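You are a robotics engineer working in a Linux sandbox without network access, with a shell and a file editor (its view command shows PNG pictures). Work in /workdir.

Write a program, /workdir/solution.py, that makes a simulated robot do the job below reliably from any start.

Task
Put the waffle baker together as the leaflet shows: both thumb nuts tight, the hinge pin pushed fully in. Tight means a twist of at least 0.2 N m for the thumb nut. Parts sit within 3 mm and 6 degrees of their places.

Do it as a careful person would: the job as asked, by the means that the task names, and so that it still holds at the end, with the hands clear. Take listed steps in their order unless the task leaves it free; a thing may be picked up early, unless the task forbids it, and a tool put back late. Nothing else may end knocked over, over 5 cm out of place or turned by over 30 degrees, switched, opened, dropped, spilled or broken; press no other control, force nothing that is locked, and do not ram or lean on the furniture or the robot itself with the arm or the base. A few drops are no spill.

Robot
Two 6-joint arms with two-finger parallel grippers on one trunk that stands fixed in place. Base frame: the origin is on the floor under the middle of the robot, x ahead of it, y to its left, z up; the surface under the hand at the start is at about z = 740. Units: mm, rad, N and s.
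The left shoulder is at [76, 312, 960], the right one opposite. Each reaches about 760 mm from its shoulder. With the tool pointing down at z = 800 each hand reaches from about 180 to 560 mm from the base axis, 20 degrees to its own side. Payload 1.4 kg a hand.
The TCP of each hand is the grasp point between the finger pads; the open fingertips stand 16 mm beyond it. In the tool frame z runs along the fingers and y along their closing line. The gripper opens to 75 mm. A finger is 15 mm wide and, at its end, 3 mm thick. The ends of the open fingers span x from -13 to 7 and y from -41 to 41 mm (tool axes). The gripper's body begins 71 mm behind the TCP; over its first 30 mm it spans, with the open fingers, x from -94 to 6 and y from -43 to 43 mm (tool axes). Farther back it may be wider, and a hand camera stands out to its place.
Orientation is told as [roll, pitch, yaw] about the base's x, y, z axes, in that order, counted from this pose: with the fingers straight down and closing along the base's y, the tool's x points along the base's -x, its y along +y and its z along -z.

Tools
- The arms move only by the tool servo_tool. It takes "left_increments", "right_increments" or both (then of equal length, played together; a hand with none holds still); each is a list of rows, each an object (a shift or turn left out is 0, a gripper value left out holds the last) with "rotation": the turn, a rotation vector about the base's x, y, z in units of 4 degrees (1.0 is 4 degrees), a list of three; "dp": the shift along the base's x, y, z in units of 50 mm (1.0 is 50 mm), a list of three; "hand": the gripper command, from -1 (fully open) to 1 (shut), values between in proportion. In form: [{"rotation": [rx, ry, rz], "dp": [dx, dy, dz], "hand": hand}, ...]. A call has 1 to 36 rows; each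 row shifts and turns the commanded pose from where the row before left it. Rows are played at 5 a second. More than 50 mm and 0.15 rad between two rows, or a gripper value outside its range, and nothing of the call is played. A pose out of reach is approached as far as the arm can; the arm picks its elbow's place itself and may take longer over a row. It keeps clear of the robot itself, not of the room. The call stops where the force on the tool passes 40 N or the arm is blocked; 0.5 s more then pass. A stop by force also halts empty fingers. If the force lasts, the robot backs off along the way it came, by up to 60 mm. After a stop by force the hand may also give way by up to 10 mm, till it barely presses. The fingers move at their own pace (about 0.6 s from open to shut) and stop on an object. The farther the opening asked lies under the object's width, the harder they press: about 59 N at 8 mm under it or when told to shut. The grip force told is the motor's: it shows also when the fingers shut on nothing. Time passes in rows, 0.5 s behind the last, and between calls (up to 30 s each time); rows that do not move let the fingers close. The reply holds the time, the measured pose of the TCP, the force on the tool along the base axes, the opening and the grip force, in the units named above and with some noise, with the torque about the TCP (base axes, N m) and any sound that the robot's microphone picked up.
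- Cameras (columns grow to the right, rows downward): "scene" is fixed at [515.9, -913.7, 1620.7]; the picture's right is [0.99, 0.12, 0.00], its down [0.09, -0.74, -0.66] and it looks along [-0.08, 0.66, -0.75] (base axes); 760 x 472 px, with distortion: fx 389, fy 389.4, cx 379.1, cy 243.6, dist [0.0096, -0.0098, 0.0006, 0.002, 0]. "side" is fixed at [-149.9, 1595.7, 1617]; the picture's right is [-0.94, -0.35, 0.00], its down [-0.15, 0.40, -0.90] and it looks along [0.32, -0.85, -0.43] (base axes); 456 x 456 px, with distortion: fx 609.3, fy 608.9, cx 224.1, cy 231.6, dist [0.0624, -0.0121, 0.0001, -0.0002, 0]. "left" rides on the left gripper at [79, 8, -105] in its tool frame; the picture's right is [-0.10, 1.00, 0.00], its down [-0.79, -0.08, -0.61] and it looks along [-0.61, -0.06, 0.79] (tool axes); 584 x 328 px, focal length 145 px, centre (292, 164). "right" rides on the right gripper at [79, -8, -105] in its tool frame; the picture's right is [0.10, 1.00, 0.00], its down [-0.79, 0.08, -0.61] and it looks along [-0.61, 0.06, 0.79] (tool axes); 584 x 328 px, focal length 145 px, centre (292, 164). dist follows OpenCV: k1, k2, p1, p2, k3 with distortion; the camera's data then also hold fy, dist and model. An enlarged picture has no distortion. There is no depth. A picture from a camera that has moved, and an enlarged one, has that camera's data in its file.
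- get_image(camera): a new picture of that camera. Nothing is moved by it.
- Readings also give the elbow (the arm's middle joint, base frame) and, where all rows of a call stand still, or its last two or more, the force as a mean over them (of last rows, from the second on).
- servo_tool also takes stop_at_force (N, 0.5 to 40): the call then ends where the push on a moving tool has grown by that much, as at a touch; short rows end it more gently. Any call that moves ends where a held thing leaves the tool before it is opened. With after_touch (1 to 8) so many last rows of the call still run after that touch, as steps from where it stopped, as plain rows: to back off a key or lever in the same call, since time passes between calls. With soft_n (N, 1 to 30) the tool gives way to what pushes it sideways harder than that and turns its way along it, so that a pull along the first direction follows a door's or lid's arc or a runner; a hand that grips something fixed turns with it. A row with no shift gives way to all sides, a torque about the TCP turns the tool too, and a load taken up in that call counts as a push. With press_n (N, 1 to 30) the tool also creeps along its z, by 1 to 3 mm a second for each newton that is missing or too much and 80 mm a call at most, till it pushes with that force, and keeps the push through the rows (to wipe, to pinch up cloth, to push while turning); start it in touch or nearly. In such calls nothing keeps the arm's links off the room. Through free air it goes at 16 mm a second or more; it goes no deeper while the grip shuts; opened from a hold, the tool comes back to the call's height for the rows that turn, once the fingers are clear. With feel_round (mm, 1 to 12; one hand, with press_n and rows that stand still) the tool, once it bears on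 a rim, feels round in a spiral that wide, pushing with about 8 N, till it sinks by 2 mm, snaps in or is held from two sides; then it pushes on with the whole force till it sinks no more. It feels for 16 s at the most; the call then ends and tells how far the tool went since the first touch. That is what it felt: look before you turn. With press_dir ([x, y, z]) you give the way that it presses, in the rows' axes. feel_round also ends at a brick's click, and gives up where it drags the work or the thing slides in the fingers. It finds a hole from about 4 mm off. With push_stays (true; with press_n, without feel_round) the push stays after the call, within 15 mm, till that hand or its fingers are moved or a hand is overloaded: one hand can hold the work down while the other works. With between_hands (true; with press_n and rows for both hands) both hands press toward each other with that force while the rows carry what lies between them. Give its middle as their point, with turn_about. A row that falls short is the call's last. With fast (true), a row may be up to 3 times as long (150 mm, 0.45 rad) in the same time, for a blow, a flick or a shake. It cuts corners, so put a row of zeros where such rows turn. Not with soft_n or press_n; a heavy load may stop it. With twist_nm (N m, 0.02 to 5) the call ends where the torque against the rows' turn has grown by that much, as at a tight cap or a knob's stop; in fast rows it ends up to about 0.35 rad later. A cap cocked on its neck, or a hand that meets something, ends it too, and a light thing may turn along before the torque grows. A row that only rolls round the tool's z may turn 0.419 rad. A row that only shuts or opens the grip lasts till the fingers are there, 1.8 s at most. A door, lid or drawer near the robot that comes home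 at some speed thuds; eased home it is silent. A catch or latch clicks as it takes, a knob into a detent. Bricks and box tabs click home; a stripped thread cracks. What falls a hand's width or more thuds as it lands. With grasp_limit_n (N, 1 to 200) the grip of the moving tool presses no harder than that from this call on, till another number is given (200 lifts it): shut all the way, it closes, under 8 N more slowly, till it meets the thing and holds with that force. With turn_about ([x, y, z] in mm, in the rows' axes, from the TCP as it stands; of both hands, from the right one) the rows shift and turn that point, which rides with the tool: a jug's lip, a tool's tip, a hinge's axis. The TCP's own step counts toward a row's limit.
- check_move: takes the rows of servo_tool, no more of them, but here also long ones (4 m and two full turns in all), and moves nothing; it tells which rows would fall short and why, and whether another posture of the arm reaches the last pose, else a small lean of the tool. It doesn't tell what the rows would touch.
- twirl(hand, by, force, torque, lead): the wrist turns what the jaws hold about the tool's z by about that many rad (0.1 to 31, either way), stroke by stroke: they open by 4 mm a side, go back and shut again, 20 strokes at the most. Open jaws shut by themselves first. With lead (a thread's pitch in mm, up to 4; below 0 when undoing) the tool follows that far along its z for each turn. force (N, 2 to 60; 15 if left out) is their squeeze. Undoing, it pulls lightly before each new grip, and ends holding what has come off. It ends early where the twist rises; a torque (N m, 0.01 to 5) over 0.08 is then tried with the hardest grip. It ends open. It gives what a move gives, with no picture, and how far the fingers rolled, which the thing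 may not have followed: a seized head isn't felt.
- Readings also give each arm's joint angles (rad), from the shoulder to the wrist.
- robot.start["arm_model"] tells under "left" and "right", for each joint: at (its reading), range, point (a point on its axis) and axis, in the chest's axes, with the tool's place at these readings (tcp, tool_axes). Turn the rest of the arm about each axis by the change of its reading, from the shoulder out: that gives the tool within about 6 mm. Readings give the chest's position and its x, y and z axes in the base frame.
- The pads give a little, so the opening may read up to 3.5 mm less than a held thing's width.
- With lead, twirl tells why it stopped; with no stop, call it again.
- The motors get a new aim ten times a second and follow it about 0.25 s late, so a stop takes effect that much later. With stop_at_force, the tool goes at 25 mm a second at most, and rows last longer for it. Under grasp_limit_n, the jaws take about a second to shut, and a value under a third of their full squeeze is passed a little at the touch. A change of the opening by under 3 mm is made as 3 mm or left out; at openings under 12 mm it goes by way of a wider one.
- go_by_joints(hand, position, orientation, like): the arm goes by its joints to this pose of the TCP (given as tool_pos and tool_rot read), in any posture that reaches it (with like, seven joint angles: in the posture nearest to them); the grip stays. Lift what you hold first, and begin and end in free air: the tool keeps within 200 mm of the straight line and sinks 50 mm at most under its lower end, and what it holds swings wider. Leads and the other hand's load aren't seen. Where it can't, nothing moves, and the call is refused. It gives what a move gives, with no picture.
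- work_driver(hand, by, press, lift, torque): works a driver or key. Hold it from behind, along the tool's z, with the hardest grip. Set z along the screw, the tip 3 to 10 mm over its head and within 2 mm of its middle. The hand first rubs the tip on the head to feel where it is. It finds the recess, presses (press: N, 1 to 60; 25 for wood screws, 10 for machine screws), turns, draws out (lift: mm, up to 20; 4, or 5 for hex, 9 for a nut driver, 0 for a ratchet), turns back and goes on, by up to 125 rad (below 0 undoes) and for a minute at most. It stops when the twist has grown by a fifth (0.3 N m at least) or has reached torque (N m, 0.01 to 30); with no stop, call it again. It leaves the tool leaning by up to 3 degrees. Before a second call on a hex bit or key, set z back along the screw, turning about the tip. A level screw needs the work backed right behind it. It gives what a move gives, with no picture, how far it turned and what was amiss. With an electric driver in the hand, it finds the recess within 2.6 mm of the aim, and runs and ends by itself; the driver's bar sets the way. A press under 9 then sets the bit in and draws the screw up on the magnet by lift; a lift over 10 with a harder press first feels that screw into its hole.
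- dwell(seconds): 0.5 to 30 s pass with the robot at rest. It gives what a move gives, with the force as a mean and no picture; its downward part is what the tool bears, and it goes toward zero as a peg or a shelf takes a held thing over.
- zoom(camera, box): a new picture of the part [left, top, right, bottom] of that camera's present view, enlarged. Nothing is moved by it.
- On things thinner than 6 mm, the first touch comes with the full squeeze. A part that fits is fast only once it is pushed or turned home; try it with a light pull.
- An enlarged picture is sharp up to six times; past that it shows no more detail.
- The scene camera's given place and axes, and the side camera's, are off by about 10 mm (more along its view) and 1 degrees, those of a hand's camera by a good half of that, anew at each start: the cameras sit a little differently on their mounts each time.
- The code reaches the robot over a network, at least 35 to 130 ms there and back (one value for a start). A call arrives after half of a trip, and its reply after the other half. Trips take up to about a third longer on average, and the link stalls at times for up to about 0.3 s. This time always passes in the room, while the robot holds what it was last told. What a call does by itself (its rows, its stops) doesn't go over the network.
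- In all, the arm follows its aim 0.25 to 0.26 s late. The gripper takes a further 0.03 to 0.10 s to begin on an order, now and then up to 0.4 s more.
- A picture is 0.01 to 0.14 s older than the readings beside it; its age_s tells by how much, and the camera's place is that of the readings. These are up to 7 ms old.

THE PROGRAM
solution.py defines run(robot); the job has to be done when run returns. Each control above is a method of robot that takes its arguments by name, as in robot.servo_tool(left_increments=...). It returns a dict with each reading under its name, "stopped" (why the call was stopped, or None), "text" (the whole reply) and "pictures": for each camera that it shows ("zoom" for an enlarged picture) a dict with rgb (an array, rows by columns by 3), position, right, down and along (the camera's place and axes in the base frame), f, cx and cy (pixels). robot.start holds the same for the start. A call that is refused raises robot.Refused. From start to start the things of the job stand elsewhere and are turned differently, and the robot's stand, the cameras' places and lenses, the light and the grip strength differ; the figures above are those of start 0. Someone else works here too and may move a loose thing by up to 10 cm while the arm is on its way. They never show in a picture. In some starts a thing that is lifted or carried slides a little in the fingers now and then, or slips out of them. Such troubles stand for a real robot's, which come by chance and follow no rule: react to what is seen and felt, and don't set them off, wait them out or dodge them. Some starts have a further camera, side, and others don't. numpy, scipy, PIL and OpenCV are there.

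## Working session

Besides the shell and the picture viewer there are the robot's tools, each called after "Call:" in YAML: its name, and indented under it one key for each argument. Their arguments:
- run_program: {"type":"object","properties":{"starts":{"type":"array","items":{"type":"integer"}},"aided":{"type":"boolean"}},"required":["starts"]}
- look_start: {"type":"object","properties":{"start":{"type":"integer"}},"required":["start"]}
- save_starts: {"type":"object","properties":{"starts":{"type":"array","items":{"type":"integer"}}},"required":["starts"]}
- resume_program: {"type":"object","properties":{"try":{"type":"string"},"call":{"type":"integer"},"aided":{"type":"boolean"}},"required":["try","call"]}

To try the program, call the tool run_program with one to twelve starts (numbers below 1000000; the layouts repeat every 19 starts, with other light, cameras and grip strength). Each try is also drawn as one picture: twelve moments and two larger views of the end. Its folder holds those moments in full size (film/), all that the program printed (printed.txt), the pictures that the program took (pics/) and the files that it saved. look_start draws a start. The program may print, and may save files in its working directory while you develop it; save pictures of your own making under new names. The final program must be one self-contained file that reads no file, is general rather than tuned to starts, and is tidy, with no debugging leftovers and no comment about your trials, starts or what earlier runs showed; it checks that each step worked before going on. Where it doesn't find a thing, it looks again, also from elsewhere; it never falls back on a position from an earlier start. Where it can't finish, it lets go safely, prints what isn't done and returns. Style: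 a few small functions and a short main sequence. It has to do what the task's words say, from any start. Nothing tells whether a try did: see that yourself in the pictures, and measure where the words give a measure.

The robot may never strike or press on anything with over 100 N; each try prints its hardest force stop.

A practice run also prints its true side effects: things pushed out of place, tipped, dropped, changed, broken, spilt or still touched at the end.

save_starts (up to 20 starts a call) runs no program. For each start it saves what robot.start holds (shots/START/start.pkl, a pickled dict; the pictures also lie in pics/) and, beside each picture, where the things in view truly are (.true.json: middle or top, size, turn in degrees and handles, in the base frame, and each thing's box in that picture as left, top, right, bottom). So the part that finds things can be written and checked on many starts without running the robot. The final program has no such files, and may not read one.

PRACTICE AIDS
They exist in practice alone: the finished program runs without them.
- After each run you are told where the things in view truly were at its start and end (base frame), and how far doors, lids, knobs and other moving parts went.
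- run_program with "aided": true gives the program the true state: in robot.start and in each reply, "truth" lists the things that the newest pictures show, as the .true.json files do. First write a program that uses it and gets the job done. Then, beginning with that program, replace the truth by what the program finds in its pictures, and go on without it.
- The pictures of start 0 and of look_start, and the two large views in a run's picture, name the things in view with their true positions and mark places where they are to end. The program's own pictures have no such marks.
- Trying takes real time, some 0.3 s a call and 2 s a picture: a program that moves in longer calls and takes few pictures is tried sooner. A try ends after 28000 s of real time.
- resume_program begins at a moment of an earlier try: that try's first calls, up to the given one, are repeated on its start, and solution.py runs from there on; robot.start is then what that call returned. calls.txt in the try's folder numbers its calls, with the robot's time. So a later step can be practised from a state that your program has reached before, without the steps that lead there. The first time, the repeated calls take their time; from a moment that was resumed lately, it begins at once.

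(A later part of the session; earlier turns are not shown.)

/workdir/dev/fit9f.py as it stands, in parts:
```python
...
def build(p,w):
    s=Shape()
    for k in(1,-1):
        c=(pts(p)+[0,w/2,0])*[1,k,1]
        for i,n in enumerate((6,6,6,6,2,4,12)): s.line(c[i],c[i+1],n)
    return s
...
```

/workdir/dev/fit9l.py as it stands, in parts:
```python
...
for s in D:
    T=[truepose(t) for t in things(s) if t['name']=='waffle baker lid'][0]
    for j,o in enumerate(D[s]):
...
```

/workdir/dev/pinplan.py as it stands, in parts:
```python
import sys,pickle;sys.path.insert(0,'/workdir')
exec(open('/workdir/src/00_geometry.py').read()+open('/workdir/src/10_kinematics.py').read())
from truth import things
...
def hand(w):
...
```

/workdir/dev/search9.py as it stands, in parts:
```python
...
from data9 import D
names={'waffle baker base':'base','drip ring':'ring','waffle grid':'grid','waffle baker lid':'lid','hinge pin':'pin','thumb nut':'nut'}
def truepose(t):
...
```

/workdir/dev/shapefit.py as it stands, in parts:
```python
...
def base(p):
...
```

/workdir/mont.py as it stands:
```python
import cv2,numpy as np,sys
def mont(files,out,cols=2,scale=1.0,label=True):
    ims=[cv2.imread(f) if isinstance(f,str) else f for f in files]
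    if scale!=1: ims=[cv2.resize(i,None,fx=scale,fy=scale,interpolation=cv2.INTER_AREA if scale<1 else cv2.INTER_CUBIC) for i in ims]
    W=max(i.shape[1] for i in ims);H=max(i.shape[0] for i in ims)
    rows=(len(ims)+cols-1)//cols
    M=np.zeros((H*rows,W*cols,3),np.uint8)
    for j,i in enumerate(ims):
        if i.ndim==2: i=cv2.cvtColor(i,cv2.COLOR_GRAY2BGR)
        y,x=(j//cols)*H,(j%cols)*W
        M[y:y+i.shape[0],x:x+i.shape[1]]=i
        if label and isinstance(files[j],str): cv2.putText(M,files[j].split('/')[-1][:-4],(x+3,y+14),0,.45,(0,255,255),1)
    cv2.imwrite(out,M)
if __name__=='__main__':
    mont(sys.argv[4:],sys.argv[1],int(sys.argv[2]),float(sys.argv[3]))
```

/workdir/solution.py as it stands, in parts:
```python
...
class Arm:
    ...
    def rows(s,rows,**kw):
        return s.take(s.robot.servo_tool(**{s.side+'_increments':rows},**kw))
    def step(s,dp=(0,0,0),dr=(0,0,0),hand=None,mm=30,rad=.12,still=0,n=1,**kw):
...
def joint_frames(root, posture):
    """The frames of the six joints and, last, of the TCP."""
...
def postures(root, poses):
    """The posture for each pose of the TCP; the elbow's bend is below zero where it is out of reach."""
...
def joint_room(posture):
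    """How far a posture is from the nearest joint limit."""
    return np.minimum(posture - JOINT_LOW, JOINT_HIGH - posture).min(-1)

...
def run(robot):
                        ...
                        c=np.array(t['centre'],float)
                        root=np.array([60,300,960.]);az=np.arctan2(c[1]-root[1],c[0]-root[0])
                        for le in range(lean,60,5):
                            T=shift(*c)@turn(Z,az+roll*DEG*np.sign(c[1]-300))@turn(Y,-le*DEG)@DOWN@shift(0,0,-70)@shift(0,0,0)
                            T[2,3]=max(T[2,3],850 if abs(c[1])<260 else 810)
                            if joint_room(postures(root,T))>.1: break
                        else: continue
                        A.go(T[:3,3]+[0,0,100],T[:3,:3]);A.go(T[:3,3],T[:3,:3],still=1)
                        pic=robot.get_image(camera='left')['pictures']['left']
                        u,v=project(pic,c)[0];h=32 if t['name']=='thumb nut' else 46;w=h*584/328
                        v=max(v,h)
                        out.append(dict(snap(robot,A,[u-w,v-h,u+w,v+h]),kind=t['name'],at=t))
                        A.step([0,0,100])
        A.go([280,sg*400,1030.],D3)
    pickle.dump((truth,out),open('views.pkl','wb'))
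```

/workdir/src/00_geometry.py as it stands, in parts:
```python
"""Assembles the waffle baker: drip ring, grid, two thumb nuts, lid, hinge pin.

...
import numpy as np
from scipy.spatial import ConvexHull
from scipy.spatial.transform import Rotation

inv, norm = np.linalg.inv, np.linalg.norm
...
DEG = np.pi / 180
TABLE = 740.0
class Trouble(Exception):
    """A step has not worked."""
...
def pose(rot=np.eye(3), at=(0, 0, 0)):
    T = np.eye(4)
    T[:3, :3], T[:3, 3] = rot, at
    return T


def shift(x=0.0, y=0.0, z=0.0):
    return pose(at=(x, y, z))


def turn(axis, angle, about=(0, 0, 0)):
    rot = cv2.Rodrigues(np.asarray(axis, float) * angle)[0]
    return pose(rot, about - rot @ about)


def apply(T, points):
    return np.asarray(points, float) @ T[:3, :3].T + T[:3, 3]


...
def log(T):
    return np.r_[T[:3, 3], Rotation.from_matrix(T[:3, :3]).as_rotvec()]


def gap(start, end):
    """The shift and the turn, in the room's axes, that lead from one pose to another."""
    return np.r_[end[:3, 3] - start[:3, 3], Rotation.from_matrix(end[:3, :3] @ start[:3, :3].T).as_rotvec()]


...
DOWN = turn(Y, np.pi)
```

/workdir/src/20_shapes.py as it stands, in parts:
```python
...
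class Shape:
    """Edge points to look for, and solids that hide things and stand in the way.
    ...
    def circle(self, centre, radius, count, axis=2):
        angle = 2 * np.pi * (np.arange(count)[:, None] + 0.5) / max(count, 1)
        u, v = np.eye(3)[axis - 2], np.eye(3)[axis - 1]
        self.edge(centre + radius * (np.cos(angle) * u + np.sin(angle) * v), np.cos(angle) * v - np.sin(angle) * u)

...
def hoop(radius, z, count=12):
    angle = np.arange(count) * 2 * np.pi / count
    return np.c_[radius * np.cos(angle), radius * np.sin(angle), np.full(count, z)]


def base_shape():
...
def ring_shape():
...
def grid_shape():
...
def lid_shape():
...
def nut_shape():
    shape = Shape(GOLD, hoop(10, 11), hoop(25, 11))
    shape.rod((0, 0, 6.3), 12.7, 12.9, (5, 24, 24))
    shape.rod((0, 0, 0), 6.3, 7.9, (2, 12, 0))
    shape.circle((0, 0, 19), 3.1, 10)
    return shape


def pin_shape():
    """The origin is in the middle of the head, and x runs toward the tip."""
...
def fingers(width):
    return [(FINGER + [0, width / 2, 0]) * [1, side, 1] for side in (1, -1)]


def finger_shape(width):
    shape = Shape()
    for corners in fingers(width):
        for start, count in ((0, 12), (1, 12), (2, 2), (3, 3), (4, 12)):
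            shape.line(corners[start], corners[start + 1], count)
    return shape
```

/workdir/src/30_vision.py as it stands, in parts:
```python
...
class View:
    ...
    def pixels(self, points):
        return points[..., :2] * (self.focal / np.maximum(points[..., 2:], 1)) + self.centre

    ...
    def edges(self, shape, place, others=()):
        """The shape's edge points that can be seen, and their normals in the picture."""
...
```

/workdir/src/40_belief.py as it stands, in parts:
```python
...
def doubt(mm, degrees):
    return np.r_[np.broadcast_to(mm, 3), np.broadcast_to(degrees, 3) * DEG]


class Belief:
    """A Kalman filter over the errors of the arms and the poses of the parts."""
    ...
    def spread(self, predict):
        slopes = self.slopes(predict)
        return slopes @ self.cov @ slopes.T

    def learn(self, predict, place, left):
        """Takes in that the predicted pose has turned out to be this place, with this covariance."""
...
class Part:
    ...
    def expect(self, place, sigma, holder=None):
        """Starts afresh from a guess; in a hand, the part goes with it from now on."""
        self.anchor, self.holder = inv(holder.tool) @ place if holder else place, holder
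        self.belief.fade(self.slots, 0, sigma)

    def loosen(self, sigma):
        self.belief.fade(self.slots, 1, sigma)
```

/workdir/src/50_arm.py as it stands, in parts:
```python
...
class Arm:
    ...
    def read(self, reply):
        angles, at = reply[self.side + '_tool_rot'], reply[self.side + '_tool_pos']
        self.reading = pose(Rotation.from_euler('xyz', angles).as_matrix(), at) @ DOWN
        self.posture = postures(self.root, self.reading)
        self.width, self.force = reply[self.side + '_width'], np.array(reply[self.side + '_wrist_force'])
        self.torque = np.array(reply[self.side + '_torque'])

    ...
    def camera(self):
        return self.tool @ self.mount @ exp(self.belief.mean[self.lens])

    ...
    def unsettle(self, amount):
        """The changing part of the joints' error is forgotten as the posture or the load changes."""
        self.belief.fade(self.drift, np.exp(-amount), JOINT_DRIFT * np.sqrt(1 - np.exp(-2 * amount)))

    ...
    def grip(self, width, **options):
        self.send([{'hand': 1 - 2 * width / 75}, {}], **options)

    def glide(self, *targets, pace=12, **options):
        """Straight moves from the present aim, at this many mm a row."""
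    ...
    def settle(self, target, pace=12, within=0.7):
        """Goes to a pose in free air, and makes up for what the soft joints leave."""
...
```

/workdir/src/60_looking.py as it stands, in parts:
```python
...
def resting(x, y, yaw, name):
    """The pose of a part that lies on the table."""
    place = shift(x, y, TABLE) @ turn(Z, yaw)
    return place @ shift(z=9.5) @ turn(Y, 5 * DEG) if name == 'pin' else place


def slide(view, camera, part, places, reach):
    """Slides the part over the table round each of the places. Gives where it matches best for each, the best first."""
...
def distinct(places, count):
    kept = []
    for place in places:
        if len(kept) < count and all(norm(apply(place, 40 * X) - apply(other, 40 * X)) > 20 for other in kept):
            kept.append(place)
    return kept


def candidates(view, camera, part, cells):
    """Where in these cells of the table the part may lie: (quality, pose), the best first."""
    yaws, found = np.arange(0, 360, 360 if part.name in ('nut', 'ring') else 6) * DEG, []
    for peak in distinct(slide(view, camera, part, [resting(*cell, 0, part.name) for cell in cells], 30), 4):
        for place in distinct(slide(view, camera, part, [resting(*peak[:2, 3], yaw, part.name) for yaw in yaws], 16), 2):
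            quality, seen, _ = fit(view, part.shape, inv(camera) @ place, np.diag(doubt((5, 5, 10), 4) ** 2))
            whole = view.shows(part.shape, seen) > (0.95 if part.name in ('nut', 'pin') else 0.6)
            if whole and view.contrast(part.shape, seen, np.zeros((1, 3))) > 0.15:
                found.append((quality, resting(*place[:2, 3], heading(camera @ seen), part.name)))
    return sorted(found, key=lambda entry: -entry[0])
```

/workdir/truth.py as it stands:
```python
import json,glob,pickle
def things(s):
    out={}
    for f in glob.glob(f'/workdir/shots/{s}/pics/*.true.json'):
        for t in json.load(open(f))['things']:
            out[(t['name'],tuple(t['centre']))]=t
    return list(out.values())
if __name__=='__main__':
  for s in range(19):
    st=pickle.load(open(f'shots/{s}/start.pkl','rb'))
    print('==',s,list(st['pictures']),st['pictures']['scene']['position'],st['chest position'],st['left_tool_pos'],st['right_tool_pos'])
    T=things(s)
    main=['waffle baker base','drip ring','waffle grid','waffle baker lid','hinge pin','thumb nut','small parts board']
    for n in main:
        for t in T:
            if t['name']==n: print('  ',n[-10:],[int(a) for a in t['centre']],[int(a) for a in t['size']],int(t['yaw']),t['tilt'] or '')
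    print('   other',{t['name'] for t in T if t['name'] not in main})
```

```bash
cd /workdir && cat >> src/60_looking.py <<'EOF'


class Bench:
    """The robot's arms and the parts, as far as they are known."""

    def __init__(self, robot):
        self.belief = Belief()
        self.left, self.right = self.arms = [Arm(robot, self.belief, side) for side in ('left', 'right')]
        shapes = [('base', base_shape()), ('ring', ring_shape()), ('grid', grid_shape()), ('lid', lid_shape()),
                  ('pin', pin_shape()), ('nut', nut_shape()), ('nut', nut_shape())]
        self.parts = [Part(self.belief, *entry) for entry in shapes]
        self.base, self.ring, self.grid, self.lid, self.pin, *self.nuts = self.parts
        self.fingers = Part(self.belief, 'fingers', None)

    def others(self, *parts):
        return [part for part in self.parts if part.anchor is not None and part not in parts]


def observe(bench, arm, view, part):
    """Fits a part in a picture, near where it is thought to be, and learns from it. Tells whether it is there."""
    def in_camera():
        return inv(arm.camera) @ part.pose

    others = [(other.shape, inv(arm.camera) @ other.pose) for other in bench.others(part)]
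    quality, place, left = fit(view, part.shape, in_camera(), bench.belief.spread(in_camera), others)
    if quality > SEEN:
        bench.belief.learn(in_camera, place, left)
    return quality > SEEN


def around(points, margin):
    return (np.reshape(points, (-1, 1, 3)) + margin * np.r_[np.eye(3), -np.eye(3)]).reshape(-1, 3)


def look(bench, arm, *parts, at=None):
    """One picture of these parts, or of this place on them. Tells whether all of them were seen."""
    if at is None:
        at = around(np.concatenate([apply(part.pose, part.shape.edges[:, :3]) for part in parts]), 12)
    view = arm.snap(at)
    return all([observe(bench, arm, view, part) for part in parts])


def calibrate(bench, arm):
    """The outline of the fingers tells where the camera sits on the hand."""
    bench.fingers.expect(arm.tool, doubt(0.7, 0.7), arm)
    for width in (75, 35):
        arm.grip(width)
        bench.fingers.shape = finger_shape(arm.width)
        view = arm.snap(around(apply(arm.tool, bench.fingers.shape.edges[:, :3]), 4), masked=False)
        observe(bench, arm, view, bench.fingers)
EOF
cat > src/70_planning.py <<'EOF'


# ---------------------------------------------------------------- planning moves and grasps

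def hand_spheres(width):
    """Points with radii that cover the fingers, the gripper's body, the wrist and the camera."""
    rows = [np.linspace([*corners[a], 0], [*corners[b], 0], 6) for corners in fingers(width)
            for a, b in ((0, 1), (1, 2), (3, 4), (4, 5), (3, 6), (0, 9), (5, 8), (4, 9))]
    rows += [np.linspace([x, -50, -75, 18], [x, 50, -75, 18], 6) for x in (-10, -44, -78)]
    rows += [np.linspace([-44, 0, -115, 42], [-44, 0, -230, 42], 4), np.linspace([10, 0, -135, 14], [88, 0, -116, 24], 4)]
    return np.concatenate(rows)


def body_shape():
    """The slab that the arms stand on."""
    shape = Shape()
    shape.box((-80, -455, 805), (178, 455, 885))
    for y in (-300, 300):
        shape.rod((60, y, 885), 140, 65)
    return shape


def clearance(bench, points, skip=()):
    """How far points are from the robot's body, the known parts, and the leaflet that stands behind the baker."""
    distances = [body_shape().distance(points)]
    distances += [part.shape.distance(apply(inv(part.pose), points)) for part in bench.others(*skip) if not part.holder]
    if bench.base.anchor is not None:
        x, y, z = np.moveaxis(apply(inv(bench.base.pose), points), -1, 0)
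        distances.append(np.max([0.94 * (136 - x) + 0.34 * z, abs(y) - 245, z - 275], 0))
    return np.min(distances, 0)


def hand_clearance(bench, tools, spheres, skip=()):
    """For each pose of the tool, how far the spheres stay from things, and how far above the table."""
    points = spheres[:, :3] @ np.swapaxes(tools[..., :3, :3], -1, -2) + tools[..., None, :3, 3]
    return (clearance(bench, points, skip) - spheres[:, 3]).min(-1), (points[..., 2] - spheres[:, 3]).min(-1) - TABLE


def travel(bench, arm, target, width=None):
    """Up, across as low as is safe, and down to a pose in free air."""
    spheres, start = hand_spheres(max(arm.width, width or 0)), arm.tool
    for part in bench.others():
        if part.holder is arm:
            points = apply(inv(start) @ part.pose, part.shape.edges[::5, :3])
            spheres = np.r_[spheres, np.c_[points, abs(part.shape.edges[::5, 9])]]
    for height in max(start[2, 3], target[2, 3]) + np.arange(0, 200, 10):
        ends = [postures(arm.root, shift(z=height - end[2, 3]) @ end) for end in (start, target)]
        count = int(abs(ends[1] - ends[0]) @ [16, 8, 8, 5, 5, 7]) + 2
        path = np.array([joint_frames(arm.root, posture)[-1] for posture in np.linspace(*ends, count + 1)])
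        free, above = hand_clearance(bench, path, spheres)
        if free.min() > 15 and above.min() > 65:
            break
    if arm.glide(*path, pace=32, width=width):
        raise Trouble(f'the {arm.side} hand has met something')
    arm.settle(target, pace=20, within=2)


def park(bench, arm):
    travel(bench, arm, shift(290, 420 * arm.sign, 1010) @ turn(Z, 0.4 * arm.sign) @ DOWN)


def vantage(bench, arm, spot, distance, swerve=0):
    """A pose from which the camera sees the spot beside the fingers, from as steeply above as the arm allows."""
    facing = np.arctan2(*(spot - arm.root)[1::-1]) + swerve * DEG
    tools = np.array([shift(*spot) @ turn(Z, facing) @ turn(Y, -lean * DEG) @ DOWN @ shift(0.2 * distance - 79, 0, 105 - distance)
                      for lean in sorted(range(-30, 70, 5), key=abs)])
    ease = np.minimum(joint_room(postures(arm.root, tools)) / 0.2, hand_clearance(bench, tools, hand_spheres(40))[0] / 25)
    return tools[np.minimum(ease, 1).argmax()]


PAD = np.array([(x, 0, z) for x in range(-60, 8) for z in range(-20, 17) if z < 23.5 + 1.1 * x and z < 15.3 + 0.11 * x])


def pinch(lean, depth):
    """The tool, closing along y and leaning toward x, with the origin between its pads and its tips this far below."""
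    tool = turn(Y, -lean * DEG) @ DOWN
    pad = apply(tool, PAD)
    level = pad[:, 2].min() + depth
    return shift(-pad[abs(pad[:, 2] - level) < 1.5, 0].mean(), 0, -level) @ tool


def spins(step, axis=Z):
    return np.array([turn(axis, degrees * DEG) for degrees in range(0, 360, step)])


class Grasps:
    """The ways to hold a part: poses of the tool in its frame, how thick it is there, and how wide to open."""

    def __init__(self, places, leans, depth, thickness, opening, best_lean=0):
        pinches = [pinch(lean, depth) for lean in leans]
        self.tools = np.array([place @ tool for place in places for tool in pinches])
        self.costs = np.tile(abs(np.subtract(leans, best_lean)) / 200, len(places))
        self.thickness, self.opening = thickness, opening


GRASPS = {
    'ring': Grasps([spin @ shift(0, 85.5, 14) @ flip for spin in spins(15) for flip in spins(180)], range(0, 41, 10), 8, 3, 22),
    'grid': Grasps([spin @ shift(x, 0, 12.5) for spin in spins(90) for x in (-12, 12)], range(0, 51, 10), 3, 3.4, 10),
    'lid': Grasps([shift(6, 0, 54) @ flip for flip in spins(180)], range(0, 41, 5), 10, 18.5, 44),
    'nut': Grasps([spin @ shift(z=13) for spin in spins(15)], range(-40, 51, 5), 9, 26, 46),
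    'pin': Grasps([shift(-1) @ flip for flip in spins(180)], range(-40, 51, 5), 6.5, 17, 31),
}


def ease(bench, arm, tools, part, width):
    """How easily the arm takes each of these poses, coming from above: up to 1, and below 0 where it can't."""
    room = np.minimum(*(joint_room(postures(arm.root, shift(z=up) @ tools) - arm.errors) for up in (0, 50)))
    result = np.minimum((room - 0.03) / 0.3, 1)
    if (result > 0).any():
        free, above = hand_clearance(bench, tools[result > 0], hand_spheres(width), [part])
        result[result > 0] = np.min([result[result > 0], np.interp(free, [0, 2, 12], [-0.1, 0.8, 1]), above + 1], 0)
    return result


def best_move(bench, arm, part, source, goals):
    """The best way to take the part from a pose to one of the goals: (merit, grasp, goal)."""
    grasps = GRASPS[part.name]
    taking = ease(bench, arm, source @ grasps.tools, part, grasps.opening)
    usable = np.argsort(grasps.costs - taking)[:max((taking > 0).sum(), 1)]
    giving = ease(bench, arm, goals[:, None] @ grasps.tools[usable], part, grasps.thickness + 10)
    merit = np.minimum(taking[usable], giving) + 0.05 * (taking[usable] + giving) - grasps.costs[usable]
    merit -= 2 * (np.minimum(taking[usable], giving) <= 0)
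    goal, grasp = np.unravel_index(merit.argmax(), merit.shape)
    return merit.max(), grasps.tools[usable[grasp]], goals[goal]
EOF
cat > src/75_finding.py <<'EOF'


# ---------------------------------------------------------------- finding, taking and putting down

def on_table(name):
    """How closely a lying part keeps to its guess. The small parts may lie on the board, or against it."""
    return {'nut': doubt((6, 6, 6), 0.5), 'pin': doubt(6, (0.5, 10, 8))}.get(name, doubt((10, 10, 0.3), (0.2, 0.2, 4)))


def spot_parts(bench, arm, spot, distance, parts, swerve=0):
    """Looks at the table round a spot, and notes which of the parts lie there."""
    travel(bench, arm, vantage(bench, arm, np.array(spot, float), distance, swerve), width=0)
    reach = 0.45 * distance
    cells = spot + np.array(list(itertools.product(*[np.arange(-300, 301, 60)] * 2, [0])))
    cells = cells[norm(cells - spot, axis=1) < reach + 30]
    view = arm.snap(spot + hoop(reach, 0))
    for part in parts:
        part.anchor = None
        taken = bench.others(part)
        for quality, place in candidates(view, arm.camera, part, cells[:, :2], taken)[:1]:
            part.expect(place, on_table(part.name))
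            if quality < 0.33 or not observe(bench, arm, view, part):
                part.anchor = None


def confirm(bench, arm, part, swerve=0):
    """Looks again, straight at the place where the part was last seen."""
    distance = {'base': 440, 'nut': 230, 'pin': 230}.get(part.name, 360)
    spot_parts(bench, arm, np.r_[part.pose[:2, 3], TABLE], distance, [part], swerve)
    return part.anchor is not None


def survey(bench, arm, parts, swerve=0):
    """Looks over this arm's half of the table until the parts are found."""
    for x, y in ((530, 30), (500, 260), (520, 500), (300, 500), (290, 300), (320, 100), (640, 200), (640, 420), (420, 400), (430, 620)):
        missing = [part for part in parts if part.anchor is None]
        if missing:
            spot_parts(bench, arm, (x, y * arm.sign, TABLE), 440, missing, swerve)
            for part in missing:
                if part.anchor is not None:
                    confirm(bench, arm, part, swerve + 25)
EOF
python3 - <<'EOF'
s=open('/workdir/src/60_looking.py').read()
s=s.replace("def candidates(view, camera, part, cells):","def candidates(view, camera, part, cells, others=()):")
s=s.replace('''    for peak in distinct(slide(view, camera, part, [resting(*cell, 0, part.name) for cell in cells], 30), 4):
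''','''    peaks = slide(view, camera, part, [resting(*cell, yaw, part.name) for cell in cells
                                       for yaw in yaws[::10 if part.name == 'pin' else 60]], 30)
    for other in others:
        peaks = [peak for peak in peaks if other.shape.distance(apply(inv(other.pose), [*peak[:2, 3], TABLE + 10])) > 2]
    for peak in distinct([shift(*peak[:3, 3]) for peak in peaks], 4):
''')
open('/workdir/src/60_looking.py','w').write(s)
s=open('/workdir/src/00_geometry.py').read().replace("from scipy.spatial import ConvexHull\n","");open('/workdir/src/00_geometry.py','w').write(s)
EOF
cat > dev/debug.py <<'EOF'


# ================================================================ development hooks (not in the final program)
import pickle, time, traceback, os
np.set_printoptions(precision=1, suppress=True, linewidth=200)
NAMES={'waffle baker base':'base','drip ring':'ring','waffle grid':'grid','waffle baker lid':'lid','hinge pin':'pin','thumb nut':'nut'}
MIDDLE=dict(base=(-16,0,44.5),ring=(0,0,10),grid=(0,0,9),lid=(16,0,30.5),pin=(28,0,0),nut=(0,0,9.5),fingers=(0,0,0))
class DBG: n=0; truth=[]; q=0; t0=time.time(); clock=0; calls=0; bench=None; raw=[]
def say(*a): print(f'[c{DBG.calls} {DBG.clock:.0f}s]',*a)
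class Spy:
    def __init__(s,r): s.r=r;s.start=r.start;s.Refused=r.Refused
    def __getattr__(s,k):
        def f(**kw):
            if DBG.bench and k=='servo_tool': keep()
            r=getattr(s.r,k)(**kw);DBG.calls+=1
            if k in('zoom','get_image'): DBG.truth=r.get('truth') or []
            DBG.clock=r.get('clock',DBG.clock)
            if r.get('stopped'): say('STOP',r['stopped'])
            for key in r:
                if 'sound' in key or 'hear' in key: say('SOUND',key,r[key])
            return r
        return f
STATES={}
def keep():
    b=DBG.bench
    STATES[DBG.calls]=dict(mean=b.belief.mean.copy(),cov=b.belief.cov.astype('f8') if DBG.calls-1 not in STATES else STATES[DBG.calls-1]['cov'],parts=[(p.anchor,p.holder and p.holder.side) for p in b.parts],arms=[(a.aim,a.sag,a.mount,a.looked_from) for a in b.arms])
def restore(b,st):
    b.belief.mean[:]=st['mean'];b.belief.cov[:]=st['cov']
    for p,(a,h) in zip(b.parts,st['parts']): p.anchor=a;p.holder=h and getattr(b,h)
    for a,v in zip(b.arms,st['arms']): a.aim,a.sag,a.mount,a.looked_from=v
_fit=fit
def fit(view,shape,guess,spread,others=()):
    r=_fit(view,shape,guess,spread,others);DBG.last=(r,guess,spread,others);return r
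_snap=Arm.snap
def snap(self,*a,**k):
    v=_snap(self,*a,**k);DBG.n+=1;v.no=DBG.n;v.im=np.ascontiguousarray(v.rgb[:,:,::-1]).copy();cv2.imwrite(f'o{v.no:03d}.jpg',v.im);return v
Arm.snap=snap
def dots(view,shape,place,others,col):
    for p in view.pixels(apply(place,view.edges(shape,place,others)[0])): cv2.circle(view.im,tuple(np.round(p*16).astype(int)),16,col,-1,cv2.LINE_AA,4)
def e6(T): return np.r_[T[:3,3],Rotation.from_matrix(T[:3,:3]).as_euler('xyz',degrees=True)]
_observe=observe
def observe(bench,arm,view,part,*a,**k):
    before=part.pose;ok=_observe(bench,arm,view,part,*a,**k);(q,T,left),g,sp,oth=DBG.last
    dots(view,part.shape,T,oth,((0,255,0) if not part.holder else (255,255,0)) if ok else (0,0,255));cv2.imwrite(f'o{view.no:03d}.jpg',view.im)
    m=apply(part.pose,MIDDLE[part.name]);tr=[t for t in DBG.truth if NAMES.get(t['name'])==part.name];txt=''
    if tr:
        t=min(tr,key=lambda t:norm(t['centre']-m));txt=f"err {m-t['centre']} tilt {t['tilt']}"
    rel=inv(bench.base.pose)@part.pose if part.name not in('base','fingers') and bench.base.anchor is not None else part.pose
    say(f"o{view.no} {arm.side[0]} {part.name}{'*' if part.holder else ''} q{q:.2f} n{len(view.edges(part.shape,T,oth)[0])} inn",log(inv(g)@T)*[1,1,1,57,57,57],'at',e6(rel),txt)
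    return ok
_Bench=Bench.__init__
def binit(self,robot): _Bench(self,robot);DBG.bench=self
Bench.__init__=binit
def wrap(main):
    def run(robot):
        try: main(Spy(robot))
        except Exception: traceback.print_exc(file=__import__('sys').stdout)
        keep();pickle.dump(STATES,open('states.pkl','wb'));say('cpu',round(time.process_time()),'real',round(time.time()-DBG.t0),'pics',DBG.n)
    return run
EOF
cat > dev/t3.py <<'EOF'

def take(bench, arm, part, grasp):
    g=GRASPS[part.name]
    travel(bench, arm, shift(z=40) @ part.pose @ grasp, g.opening)
    part.loosen(on_table(part.name)*0.3);look(bench,arm,part)
    arm.settle(shift(z=22) @ part.pose @ grasp);look(bench,arm,part)
    arm.settle(shift(z=20) @ part.pose @ grasp)
    arm.glide(part.pose @ grasp,pace=5,stop_at_force=20);say('down',gap(arm.tool,part.pose@grasp)*[1,1,1,57,57,57],arm.force,arm.sag)
    arm.glide(part.pose @ grasp,pace=5);say('down',gap(arm.tool,part.pose@grasp)*[1,1,1,57,57,57],arm.force)
    arm.grip(0);say('width',arm.width,arm.force,arm.reply[arm.side+'_grasp_force'])
    part.expect(part.pose,doubt(2,3),arm);arm.unsettle(1)
    up=shift(z=30)@arm.tool;arm.glide(up);say('lifted',gap(arm.tool,up)*[1,1,1,57,57,57],arm.force,arm.width)
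    look(bench,arm,part);say('in hand',e6(inv(part.pose)@arm.tool@inv(grasp)))
def main(robot):
    b=Bench(robot)
    for arm in b.arms: park(b,arm);calibrate(b,arm)
    survey(b,b.right,[b.base,b.lid,b.grid]);park(b,b.right)
    survey(b,b.left,[b.ring,*b.nuts,b.pin])
    for arm in b.arms: say(arm.errors/DEG,b.belief.mean[arm.lens])
    for arm,part,z,sp,hs in((b.left,b.ring,22,15,(60,34,20,8,1)),(b.right,b.grid,50,180,(45,27,26,20,10,1))):
        m,grasp,goal=best_move(b,arm,part,part.pose,b.base.pose@shift(z=z)@spins(sp));say('plan',m,e6(grasp@DOWN));goal=inv(b.base.pose)@goal
        take(b,arm,part,grasp)
        aim=lambda h: shift(z=h)@b.base.pose@goal@inv(part.pose)@arm.tool
        travel(b,arm,aim(hs[0]))
        for h in hs:
            if h>24: arm.settle(aim(h))
            else: arm.glide(aim(h),pace=4,stop_at_force=20)
            say('h',h,arm.force,arm.width,gap(arm.tool,aim(h))*[1,1,1,57,57,57])
            part.loosen(doubt(.5,1));look(b,arm,part,b.base)
        arm.grip(GRASPS[part.name].thickness+10);part.expect(part.pose,doubt(2,2));arm.glide(shift(z=60)@arm.tool);look(b,arm,b.base,part)
        park(b,arm)
run=wrap(main)
EOF
cat > build.sh <<'EOF'
#!/bin/sh
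# ./build.sh            -> final program;  ./build.sh dev/tN.py -> with debug hooks and a test main
cd /workdir
if [ -z "$1" ]; then cat src/*.py > solution.py; else cat src/*.py dev/debug.py "$@" > solution.py; fi
python3 -m py_compile solution.py && wc -l solution.py
EOF
chmod +x build.sh; ./build.sh dev/t3.py
```

```text
978 solution.py
```

Call:
run_program:
  starts: [11,4]
  aided: true

```text
start 11: the program ran to its end; ended at 325 s after 273 calls; force stops 0; side effects: none; picture: runs/010_start11/film.png
truly, at the start (base frame, mm): waffle baker base middle [503.0, 35.0, 784.0], turned -89.0 degrees; drip ring middle [421.0, 274.0, 750.0], turned -78.0 degrees; waffle grid middle [452.0, -448.0, 749.0], turned 72.0 degrees; waffle baker lid middle [486.0, -211.0, 770.0], turned -88.0 degrees; hinge pin middle [266.0, 541.0, 747.0], turned -42.0 degrees; thumb nut middle [363.0, 554.0, 757.0], turned -105.0 degrees; thumb nut middle [624.0, 502.0, 749.0], turned -80.0 degrees; small parts board middle [358.0, 488.0, 748.0], turned -84.0 degrees; letter l tile middle [443.0, -675.0, 775.0], turned -89.0 degrees; letter f tile middle [513.0, -674.0, 775.0], turned -89.0 degrees; letter l tile middle [443.0, -731.0, 775.0], turned -89.0 degrees; letter h tile middle [513.0, -730.0, 775.0], turned -89.0 degrees; letter a tile middle [583.0, -673.0, 775.0], turned -89.0 degrees; tile holder middle [513.0, -730.0, 749.0], turned -89.0 degrees; letter m tile middle [444.0, -787.0, 775.0], turned -89.0 degrees
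truly, at the end (base frame, mm): waffle baker base middle [503.0, 35.0, 784.0], turned -89.0 degrees; drip ring middle [421.0, 274.0, 750.0], turned -78.0 degrees; waffle grid middle [452.0, -448.0, 749.0], turned 72.0 degrees; waffle baker lid middle [486.0, -211.0, 770.0], turned -88.0 degrees; hinge pin middle [266.0, 541.0, 747.0], turned -42.0 degrees; thumb nut middle [363.0, 554.0, 757.0], turned -105.0 degrees; thumb nut middle [624.0, 502.0, 749.0], turned -80.0 degrees; small parts board middle [358.0, 488.0, 748.0], turned -84.0 degrees
0
[c236 281s] in hand [-234.3 -255.9  -12.1   -5.9   29.   -54.2]
[c247 296s] h 45 [ 0.2 -0.1 -0.6] 0.0 [263.6 248.3  53.9  -5.1 -11.9  33.9]
[c248 296s] o40 r grid* q0.01 n63 inn [-0.   0.  -0.1  0.2 -0.  -0.1] at [-163.3 -424.    -6.2    1.    12.9  -34.1] err [-68.8  47.8  -6.4] tilt 0
[c248 296s] o40 r base q0.00 n0 inn [-0.  0. -0. -0. -0.  0.] at [555.3  21.  740.    0.    0.   -1.4] err [ 36.3 -13.6   0.5] tilt 0
[c252 300s] h 27 [ 3.8 -6.4 11.8] 0.0 [263.9 247.6  42.1  -5.5 -12.2  33.8]
[c253 300s] o41 r grid* q0.00 n63 inn [ 0.  0.  0.  0. -0. -0.] at [-163.6 -422.2  -12.1    1.4   13.2  -34. ] err [-69.   49.5 -12.3] tilt 0
[c253 300s] o41 r base q0.00 n0 inn [ 0.  0.  0.  0. -0. -0.] at [555.3  21.  740.    0.    0.   -1.4] err [ 36.3 -13.6   0.5] tilt 0
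[c257 303s] h 26 [ 3.5 -6.8 12.6] 0.0 [263.9 247.6  41.1  -5.5 -12.2  33.8]
[c258 303s] o42 r grid* q0.00 n63 inn [ 0. -0.  0.  0. -0. -0.] at [-163.6 -422.2  -12.2    1.4   13.2  -34. ] err [-69.   49.6 -12.4] tilt 0
[c258 303s] o42 r base q0.00 n0 inn [-0.  0.  0.  0.  0. -0.] at [555.3  21.  740.    0.    0.   -1.4] err [ 36.3 -13.6   0.5] tilt 0
[c259 304s] h 20 [ 2.3 -7.9 11.5] 0.0 [263.9 247.6  35.1  -5.5 -12.2  33.8]
[c260 304s] o43 r grid* q0.01 n63 inn [-0.2  0.  -0.7  1.1  0.2 -0.4] at [-163.6 -422.2  -12.2    1.4   13.2  -34. ] err [-69.   49.6 -12.3] tilt 0
[c260 304s] o43 r base q0.00 n0 inn [-0.  0. -0. -0. -0.  0.] at [555.3  21.  740.    0.    0.   -1.4] err [ 36.3 -13.6   0.5] tilt 0
[c261 305s] h 10 [ 3.4 -6.5 11.9] 0.0 [263.9 247.6  25.1  -5.5 -12.2  33.8]
[c262 305s] o44 r grid* q-0.00 n63 inn [ 0.  0.  0. -0.  0.  0.] at [-163.6 -422.1  -12.2    1.4   13.2  -34. ] err [-69.   49.6 -12.3] tilt 0
[c262 305s] o44 r base q0.00 n0 inn [ 0.  0.  0. -0.  0.  0.] at [555.3  21.  740.    0.    0.   -1.4] err [ 36.3 -13.6   0.5] tilt 0
[c263 307s] h 1 [ 2.2 -8.  12.2] 0.0 [263.9 247.6  16.1  -5.5 -12.2  33.8]
[c264 307s] o45 r grid* q0.00 n63 inn [ 0.  0.  0.  0. -0.  0.] at [-163.6 -422.1  -12.1    1.4   13.2  -34. ] err [-69.   49.6 -12.3] tilt 0
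[c264 307s] o45 r base q0.00 n0 inn [ 0.  0. -0. -0.  0.  0.] at [555.3  21.  740.    0.    0.   -1.4] err [ 36.3 -13.6   0.5] tilt 0
[c267 315s] o46 r base q0.00 n0 inn [ 0.  0.  0.  0. -0.  0.] at [555.3  21.  740.    0.    0.   -1.4] err [ 36.3 -13.6   0.5] tilt 0
[c267 315s] o46 r grid q0.00 n0 inn [ 0.  0. -0. -0. -0. -0.] at [-163.6 -421.3  -12.2    1.5   13.2  -33.9] err [-69.1  50.4 -12.4] tilt 0
[c273 325s] cpu 23 real 239 pics 46

start 4: the program ran to its end; ended at 200 s after 167 calls; force stops 1, the hardest at 52 N; side effects: none; picture: runs/010_start4/film.png
truly, at the start (base frame, mm): waffle baker base middle [534.0, 9.0, 784.0], turned -91.0 degrees; drip ring middle [386.0, 254.0, 750.0], turned -8.0 degrees; waffle grid middle [451.0, -433.0, 749.0], turned -110.0 degrees; waffle baker lid middle [415.0, -207.0, 770.0], turned -91.0 degrees; hinge pin middle [430.0, 487.0, 747.0], turned 96.0 degrees; thumb nut middle [341.0, 506.0, 749.0], turned 21.0 degrees; thumb nut middle [351.0, 383.0, 749.0], turned -165.0 degrees; small parts board middle [496.0, 492.0, 748.0], turned -95.0 degrees; letter l tile middle [397.0, -704.0, 775.0], turned -92.0 degrees; letter f tile middle [467.0, -706.0, 775.0], turned -92.0 degrees; letter l tile middle [396.0, -760.0, 775.0], turned -92.0 degrees; letter a tile middle [537.0, -709.0, 775.0], turned -92.0 degrees; letter h tile middle [466.0, -762.0, 775.0], turned -92.0 degrees
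truly, at the end (base frame, mm): waffle baker base middle [534.0, 9.0, 784.0], turned -91.0 degrees; drip ring middle [386.0, 254.0, 750.0], turned -8.0 degrees; waffle grid middle [451.0, -433.0, 749.0], turned -110.0 degrees; waffle baker lid middle [415.0, -207.0, 770.0], turned -91.0 degrees; hinge pin middle [430.0, 487.0, 747.0], turned 96.0 degrees; thumb nut middle [341.0, 506.0, 749.0], turned 21.0 degrees; thumb nut middle [351.0, 383.0, 749.0], turned -165.0 degrees; letter l tile middle [397.0, -704.0, 775.0], turned -92.0 degrees; letter l tile middle [396.0, -760.0, 775.0], turned -92.0 degrees; letter m tile middle [394.0, -816.0, 775.0], turned -92.0 degrees; letter f tile middle [467.0, -706.0, 775.0], turned -92.0 degrees; letter h tile middle [466.0, -762.0, 775.0], turned -92.0 degrees; tile holder middle [466.0, -762.0, 749.0], turned -92.0 degrees; letter i tile middle [464.0, -818.0, 775.0], turned -92.0 degrees; letter a tile middle [537.0, -709.0, 775.0], turned -92.0 degrees; letter e tile middle [536.0, -765.0, 775.0], turned -92.0 degrees
 ] err [-6.7 -5.1  0. ] tilt 0
[c53 50s] o10 l ring q0.48 n279 inn [ 7.8 -3.2 -6.5 -0.7  3.4  3.9] at [-170.4  239.3    0.2    0.     0.1    1.2] err [-2.6 -8.7  0. ] tilt 0
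[c53 50s] o10 l pin q0.33 n67 inn [ 1.3 -0.3 -6.3  0.  -6.2 -0.1] at [   6.5 -149.1    3.8   -0.    -1.3  -57.6] err [ 136.6 -657.7   -2.4] tilt 5
[c59 56s] o11 l ring q0.51 n319 inn [-0.  -1.8  0.1 -0.1  0.6  0.2] at [-169.9  240.     0.2    0.     0.1    1.2] err [-2.1 -8.1  0. ] tilt 0
[c72 83s] o13 l nut q0.64 n57 inn [-0.7  0.9  1.7  0.  -0.3  0. ] at [-201.2  372.8    1.7    0.    -0.1    1.4] err [ 4.4 -3.6  1.9] tilt 0
[c78 91s] o14 l nut q0.60 n57 inn [-3.6  1.4  8.1 -0.1 -0.4  0.1] at [-209.5  495.2    7.2   -0.1   -0.1    1.2] err [ 8.7 -4.   7.4] tilt 0
[c84 97s] o15 l pin q0.37 n86 inn [-0.6  2.2  4.1  0.1 -0.7 -0.3] at [-126.6  499.4   13.    -0.1    4.4  -87.1] err [  3.5 -10.5   3.6] tilt 5
[c141 172s] [-0.3 -1.   0.1 -2.3 -1.  -3.7] [-1.2  4.5  0.2 -0.  -0.  -0. ]
[c141 172s] [-2.6 -0.5 -0.  -0.3  2.2  3. ] [-5.4  1.1  8.1 -0.   0.   0. ]
[c141 172s] plan 1.0086499999999976 [85.5 -3.3 22.   0.  -0.  90. ]
[c148 179s] o24 l ring q0.00 n0 inn [ 0. -0.  0.  0. -0. -0.] at [-168.   239.4    0.2    0.     0.2    1.2] err [-0.1 -8.7  0. ] tilt 0
[c153 182s] o25 l ring q0.00 n0 inn [ 0.  0. -0. -0. -0. -0.] at [-168.   239.4    0.2    0.     0.2    1.2] err [-0.1 -8.7  0. ] tilt 0
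[c158 186s] down [ 384.6 -276.8   57.5  -25.1   -2.5   92.7] [ 2.  -0.2 -1.9] [ 15.  -15.   15.   -0.1   0.1   0.1]
[c159 187s] down [ 384.6 -276.8   57.5  -25.1   -2.5   92.7] [ 0.8 -0.9 -1.7]
[c160 188s] width 0.0 [ 0.7 -1.4  0.6] 38.3
[c162 191s] lifted [ 66.  -42.9  32.3  -2.3  -1.4  13. ] [ 0.9 -1.1  2.4] 0.0
[c163 191s] o26 l ring* q0.00 n0 inn [ 0.  0.  0. -0. -0. -0.] at [-303.   217.9  -20.1    1.9    1.8  -12. ] err [-135.3  -27.7  -20.4] tilt 0
[c163 191s] in hand [-286.7  360.7  -29.7   14.2   17.8  -92.3]
[c167 200s] STOP stopped in row 18 (left hand): the force on the tool passed its limit at 52 N (the readings are from after the stop); the commanded pose is now the measured one
Traceback (most recent call last):
  File "solution.py", line 943, in run
    try: main(Spy(robot))
         ~~~~^^^^^^^^^^^^
  File "solution.py", line 970, in main
    travel(b,arm,aim(hs[0]))
    ~~~~~~^^^^^^^^^^^^^^^^^^
  File "solution.py", line 776, in travel
    raise Trouble(f'the {arm.side} hand has met something')
<run_path>.Trouble: the left hand has met something
[c167 200s] cpu 17 real 148 pics 26
```

```bash
cd /workdir && wc -l src/* && python3 - <<'EOF'
s=open('dev/debug.py').read()
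s=s.replace("def say(*a): print(f'[c{DBG.calls} {DBG.clock:.0f}s]',*a)","""import re
LOG=open('log.txt','w')
def say(*a):
    t=' '.join(f'{x:.2f}' if isinstance(x,float) else str(x) for x in a);t=re.sub(r'-?0\\.(?=[ \\]])','0',re.sub(r' +',' ',t).replace('[ ','[')).replace(' ]',']');t=re.sub(r'(\\d)\\.(?=[ \\]])',r'\\1',t)
    LOG.write(f'c{DBG.calls} {t}\\n');LOG.flush()
_print=print
def print(*a): say('PRINT',*a);_print(*a)""")
s=s.replace("traceback.print_exc(file=__import__('sys').stdout)","say(traceback.format_exc());_print('EXC',traceback.format_exc()[-150:])").replace("'pics',DBG.n)","'pics',DBG.n,'clock',DBG.clock)")
open('dev/debug.py','w').write(s)
EOF
head -24 runs/010_start11/printed.txt | tr -s ' ' | cut -c1-150; sed -n '50,66p' runs/010_start4/calls.txt; python3 mont.py v/a.png 4 .5 runs/010_start11/o00[5-9].jpg runs/010_start11/o01[0-6].jpg
```

```text
   74 src/00_geometry.py
   47 src/10_kinematics.py
  181 src/20_shapes.py
  143 src/30_vision.py
   71 src/40_belief.py
  109 src/50_arm.py
   97 src/60_looking.py
  124 src/70_planning.py
   41 src/75_finding.py
  887 total
[c4 6s] o1 l fingers* q0.58 n82 inn [ 0.5 -0.7 2.1 -0.3 -0.2 -0.2] at [ 289.9 419.5 1010.3 179.6 0.2 -156.9] 
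[c6 7s] o2 l fingers* q0.43 n82 inn [ 0.1 -0.1 -0.1 -0.1 0.2 -0.2] at [ 289.6 419.6 1010.2 179.7 -0. -156.8] 
[c10 11s] o3 r fingers* q0.62 n82 inn [-1.3 4.9 2.5 0.3 -1. -0.5] at [ 290.4 -420.4 1010.6 -179.8 0.7 157.6] 
[c12 13s] o4 r fingers* q0.48 n82 inn [ 0. -0. -0.1 -0.1 0.2 -0.1] at [ 290.4 -420.4 1010.6 -179.8 0.6 157.7] 
[c18 18s] o5 r base q0.58 n441 inn [-1.2 9.3 -9. 1.2 3.9 -0. ] at [554.2 26.3 740. -0. 0.1 -1.5] err [35.3 -8.3 0.5] tilt 0
[c18 18s] o5 r lid q0.52 n222 inn [ 1.4 1.3 0.7 0.1 -0. 0. ] at [ -54.6 -246.6 -0.1 0.1 -0.1 0.3] err [22. -9.1 0.6] tilt 0
[c24 24s] o6 r base q0.57 n435 inn [ 1.1 2.8 -2.4 -0.3 0.3 -0. ] at [555.2 22.9 740. -0.1 0.1 -1.4] err [ 36.3 -11.6 0.5] tilt 0
[c30 30s] o7 r lid q0.51 n221 inn [-9.8 2.7 -1.3 -0.2 0.2 0. ] at [ -52.5 -247.7 -0.3 -0. -0. 0.7] err [ 27.5 -13. 0.5] tilt 0
[c36 35s] o8 r grid q0.57 n499 inn [ 2.3 -0.5 0.2 -0.4 -0. 0.3] at [ -71.9 -486. -0.3 -0.1 -0. -18.5] err [ 20.1 -13.9 0. ] tilt 0
[c42 40s] o9 r grid q0.58 n506 inn [ 1.4 2.7 -1.2 -0.7 0.1 0.2] at [ -72. -486.8 -0.1 -0.2 0. -18.7] err [ 20.2 -16. -0. ] tilt 0
[c53 51s] o10 l ring q0.49 n260 inn [ 4.9 15.7 2.2 -0.8 -0.3 2.3] at [-134.5 242.4 -0.1 -0. -0. 1.3] err [ 5.5 -7.5 0. ] tilt 0
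[c53 51s] o10 l pin q0.29 n62 inn [ 0.8 0.4 0.4 -0. 2.8 3. ] at [ 4.4 -137.3 9.7 0.4 7.8 -52. ] err [ 307.1 -679.6 -1.1] tilt 5
[c59 57s] o11 l ring q0.54 n317 inn [ 3.2 -0.4 0.3 -0.1 -0.1 -0. ] at [-134.5 244.6 -0.1 -0. -0.1 1.3] err [ 5.6 -5.3 0. ] tilt 0
[c78 90s] o14 l nut q0.58 n57 inn [-5.5 -0.2 10.6 0.2 -0.1 0.2] at [-192.3 525.3 9.2 0. -0.1 1.3] err [12.4 -3.4 1.8] tilt 0
[c92 105s] o16 l nut q0.48 n63 inn [-12.3 2.7 9.9 0.5 -0.2 0. ] at [-188.8 534.1 8.3 0.1 -0.1 1.3] err [16.1 5.3 0.9] tilt 0
[c92 105s] o16 l nut q0.49 n63 inn [-10.5 3. 8.8 0.4 -0.1 0. ] at [-187.5 532.8 7.6 0.1 -0.1 1.3] err [17.3 4. 0.2] tilt 0
[c92 105s] o16 l pin q0.42 n84 inn [ 1.5 0.7 3. -0. -1.5 0. ] at [-267.1 499.9 12. -0. 3.6 140.5] err [12.9 4.2 3.4] tilt 5
[c138 172s] o23 l nut q0.58 n63 inn [ 2. 0.6 -1.7 -0.2 0.3 -0. ] at [ 62.4 465.6 -0.5 -0.1 0.1 1.1] err [ 4.7 -17. -0.1] tilt 0
[c138 172s] o23 l nut q0.58 n63 inn [ 2.2 1. -0.7 -0.1 0.2 -0. ] at [ 62.3 465.7 -0.2 -0.1 0.1 1.1] err [ 4.5 -16.9 0.3] tilt 0
[c145 188s] o24 l nut q0.56 n61 inn [12.2 5.8 4.1 -0.3 -0.2 0.1] at [ 58.1 464.7 2.5 -0.3 0. 1.4] err [ 0.3 -17.8 3. ] tilt 0
[c151 198s] o25 l nut q0.54 n54 inn [16.4 7.4 2.5 -0.2 -0.1 0. ] at [ 55.9 463.1 1.6 -0.2 -0. 1.5] err [ -1.9 -19.3 2.1] tilt 0
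[c163 211s] [-2.6 -0.7 1.3 -0.2 0.9 -0.2] [ 1.3 1.4 -1.5 -0. -0. 0. ]
[c163 211s] [-1.3 -0.3 -0.2 -2.9 1.6 4.1] [-4.6 0.9 -2.9 0. -0. 0. ]
[c163 211s] plan 1.0086500000000025 [-75.7 39.9 22. 0. -0. 60. ]
50 48.0 s servo_tool
51 48.8 s servo_tool
52 49.6 s servo_tool
53 49.7 s zoom
54 52.2 s servo_tool
55 53.4 s servo_tool
56 54.2 s servo_tool
57 55.0 s servo_tool
58 55.7 s servo_tool
59 55.8 s zoom
60 64.0 s servo_tool
61 68.8 s servo_tool
62 70.8 s servo_tool
63 71.5 s servo_tool
64 72.4 s servo_tool
65 73.2 s servo_tool
66 73.3 s zoom
```

View /workdir/v/a.png

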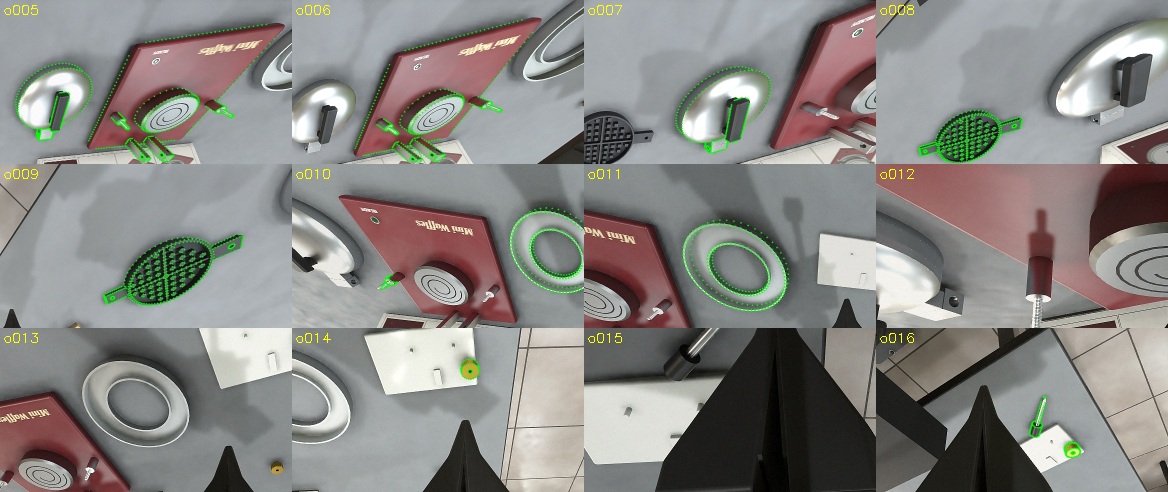

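```bash
cd /workdir && cat > dev/t4.py <<'EOF'

_send=Arm.send
def send(self,rows,**k):
    r=_send(self,rows,**k);say('send',len(rows),'aim-read',gap(self.reading,self.aim)*[1,1,1,57,57,57],'post',self.posture/DEG,[l for l in self.reply['text'].split('\n') if ':' not in l[:22]]);return r
Arm.send=send
def main(robot):
    b=Bench(robot);arm=b.left
    park(b,arm);say(arm.reply['text'])
    for spot,d,sw in(((530,30,740),440,0),((421,274,740),360,25),((363,554,740),230,25)):
        T=vantage(b,arm,np.array(spot,float),d,sw);say('to',e6(T@DOWN),postures(arm.root,T)/DEG);travel(b,arm,T,0)
run=wrap(main)
EOF
./build.sh dev/t4.py
```

```text
963 solution.py
```

Call:
run_program:
  starts: [5]
  aided: true

```text
start 5: the program ran to its end; ended at 20 s after 18 calls; force stops 0; side effects: none; picture: runs/011_start5/film.png
truly, at the start (base frame, mm): waffle baker base middle [507.0, -148.0, 784.0], turned -97.0 degrees; drip ring middle [532.0, 79.0, 750.0], turned -99.0 degrees; waffle grid middle [363.0, -572.0, 749.0], turned -169.0 degrees; waffle baker lid middle [478.0, -359.0, 770.0], turned -97.0 degrees; hinge pin middle [601.0, 252.0, 747.0], turned -92.0 degrees; thumb nut middle [320.0, 114.0, 749.0], turned 23.0 degrees; thumb nut middle [347.0, 181.0, 749.0], turned 8.0 degrees; small parts board middle [504.0, 290.0, 748.0], turned -96.0 degrees
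truly, at the end (base frame, mm): waffle baker base middle [507.0, -148.0, 784.0], turned -97.0 degrees; drip ring middle [532.0, 79.0, 750.0], turned -99.0 degrees; waffle grid middle [363.0, -572.0, 749.0], turned -169.0 degrees; waffle baker lid middle [478.0, -359.0, 770.0], turned -97.0 degrees; hinge pin middle [601.0, 252.0, 747.0], turned -92.0 degrees; thumb nut middle [320.0, 114.0, 749.0], turned 23.0 degrees; thumb nut middle [347.0, 181.0, 749.0], turned 8.0 degrees
```

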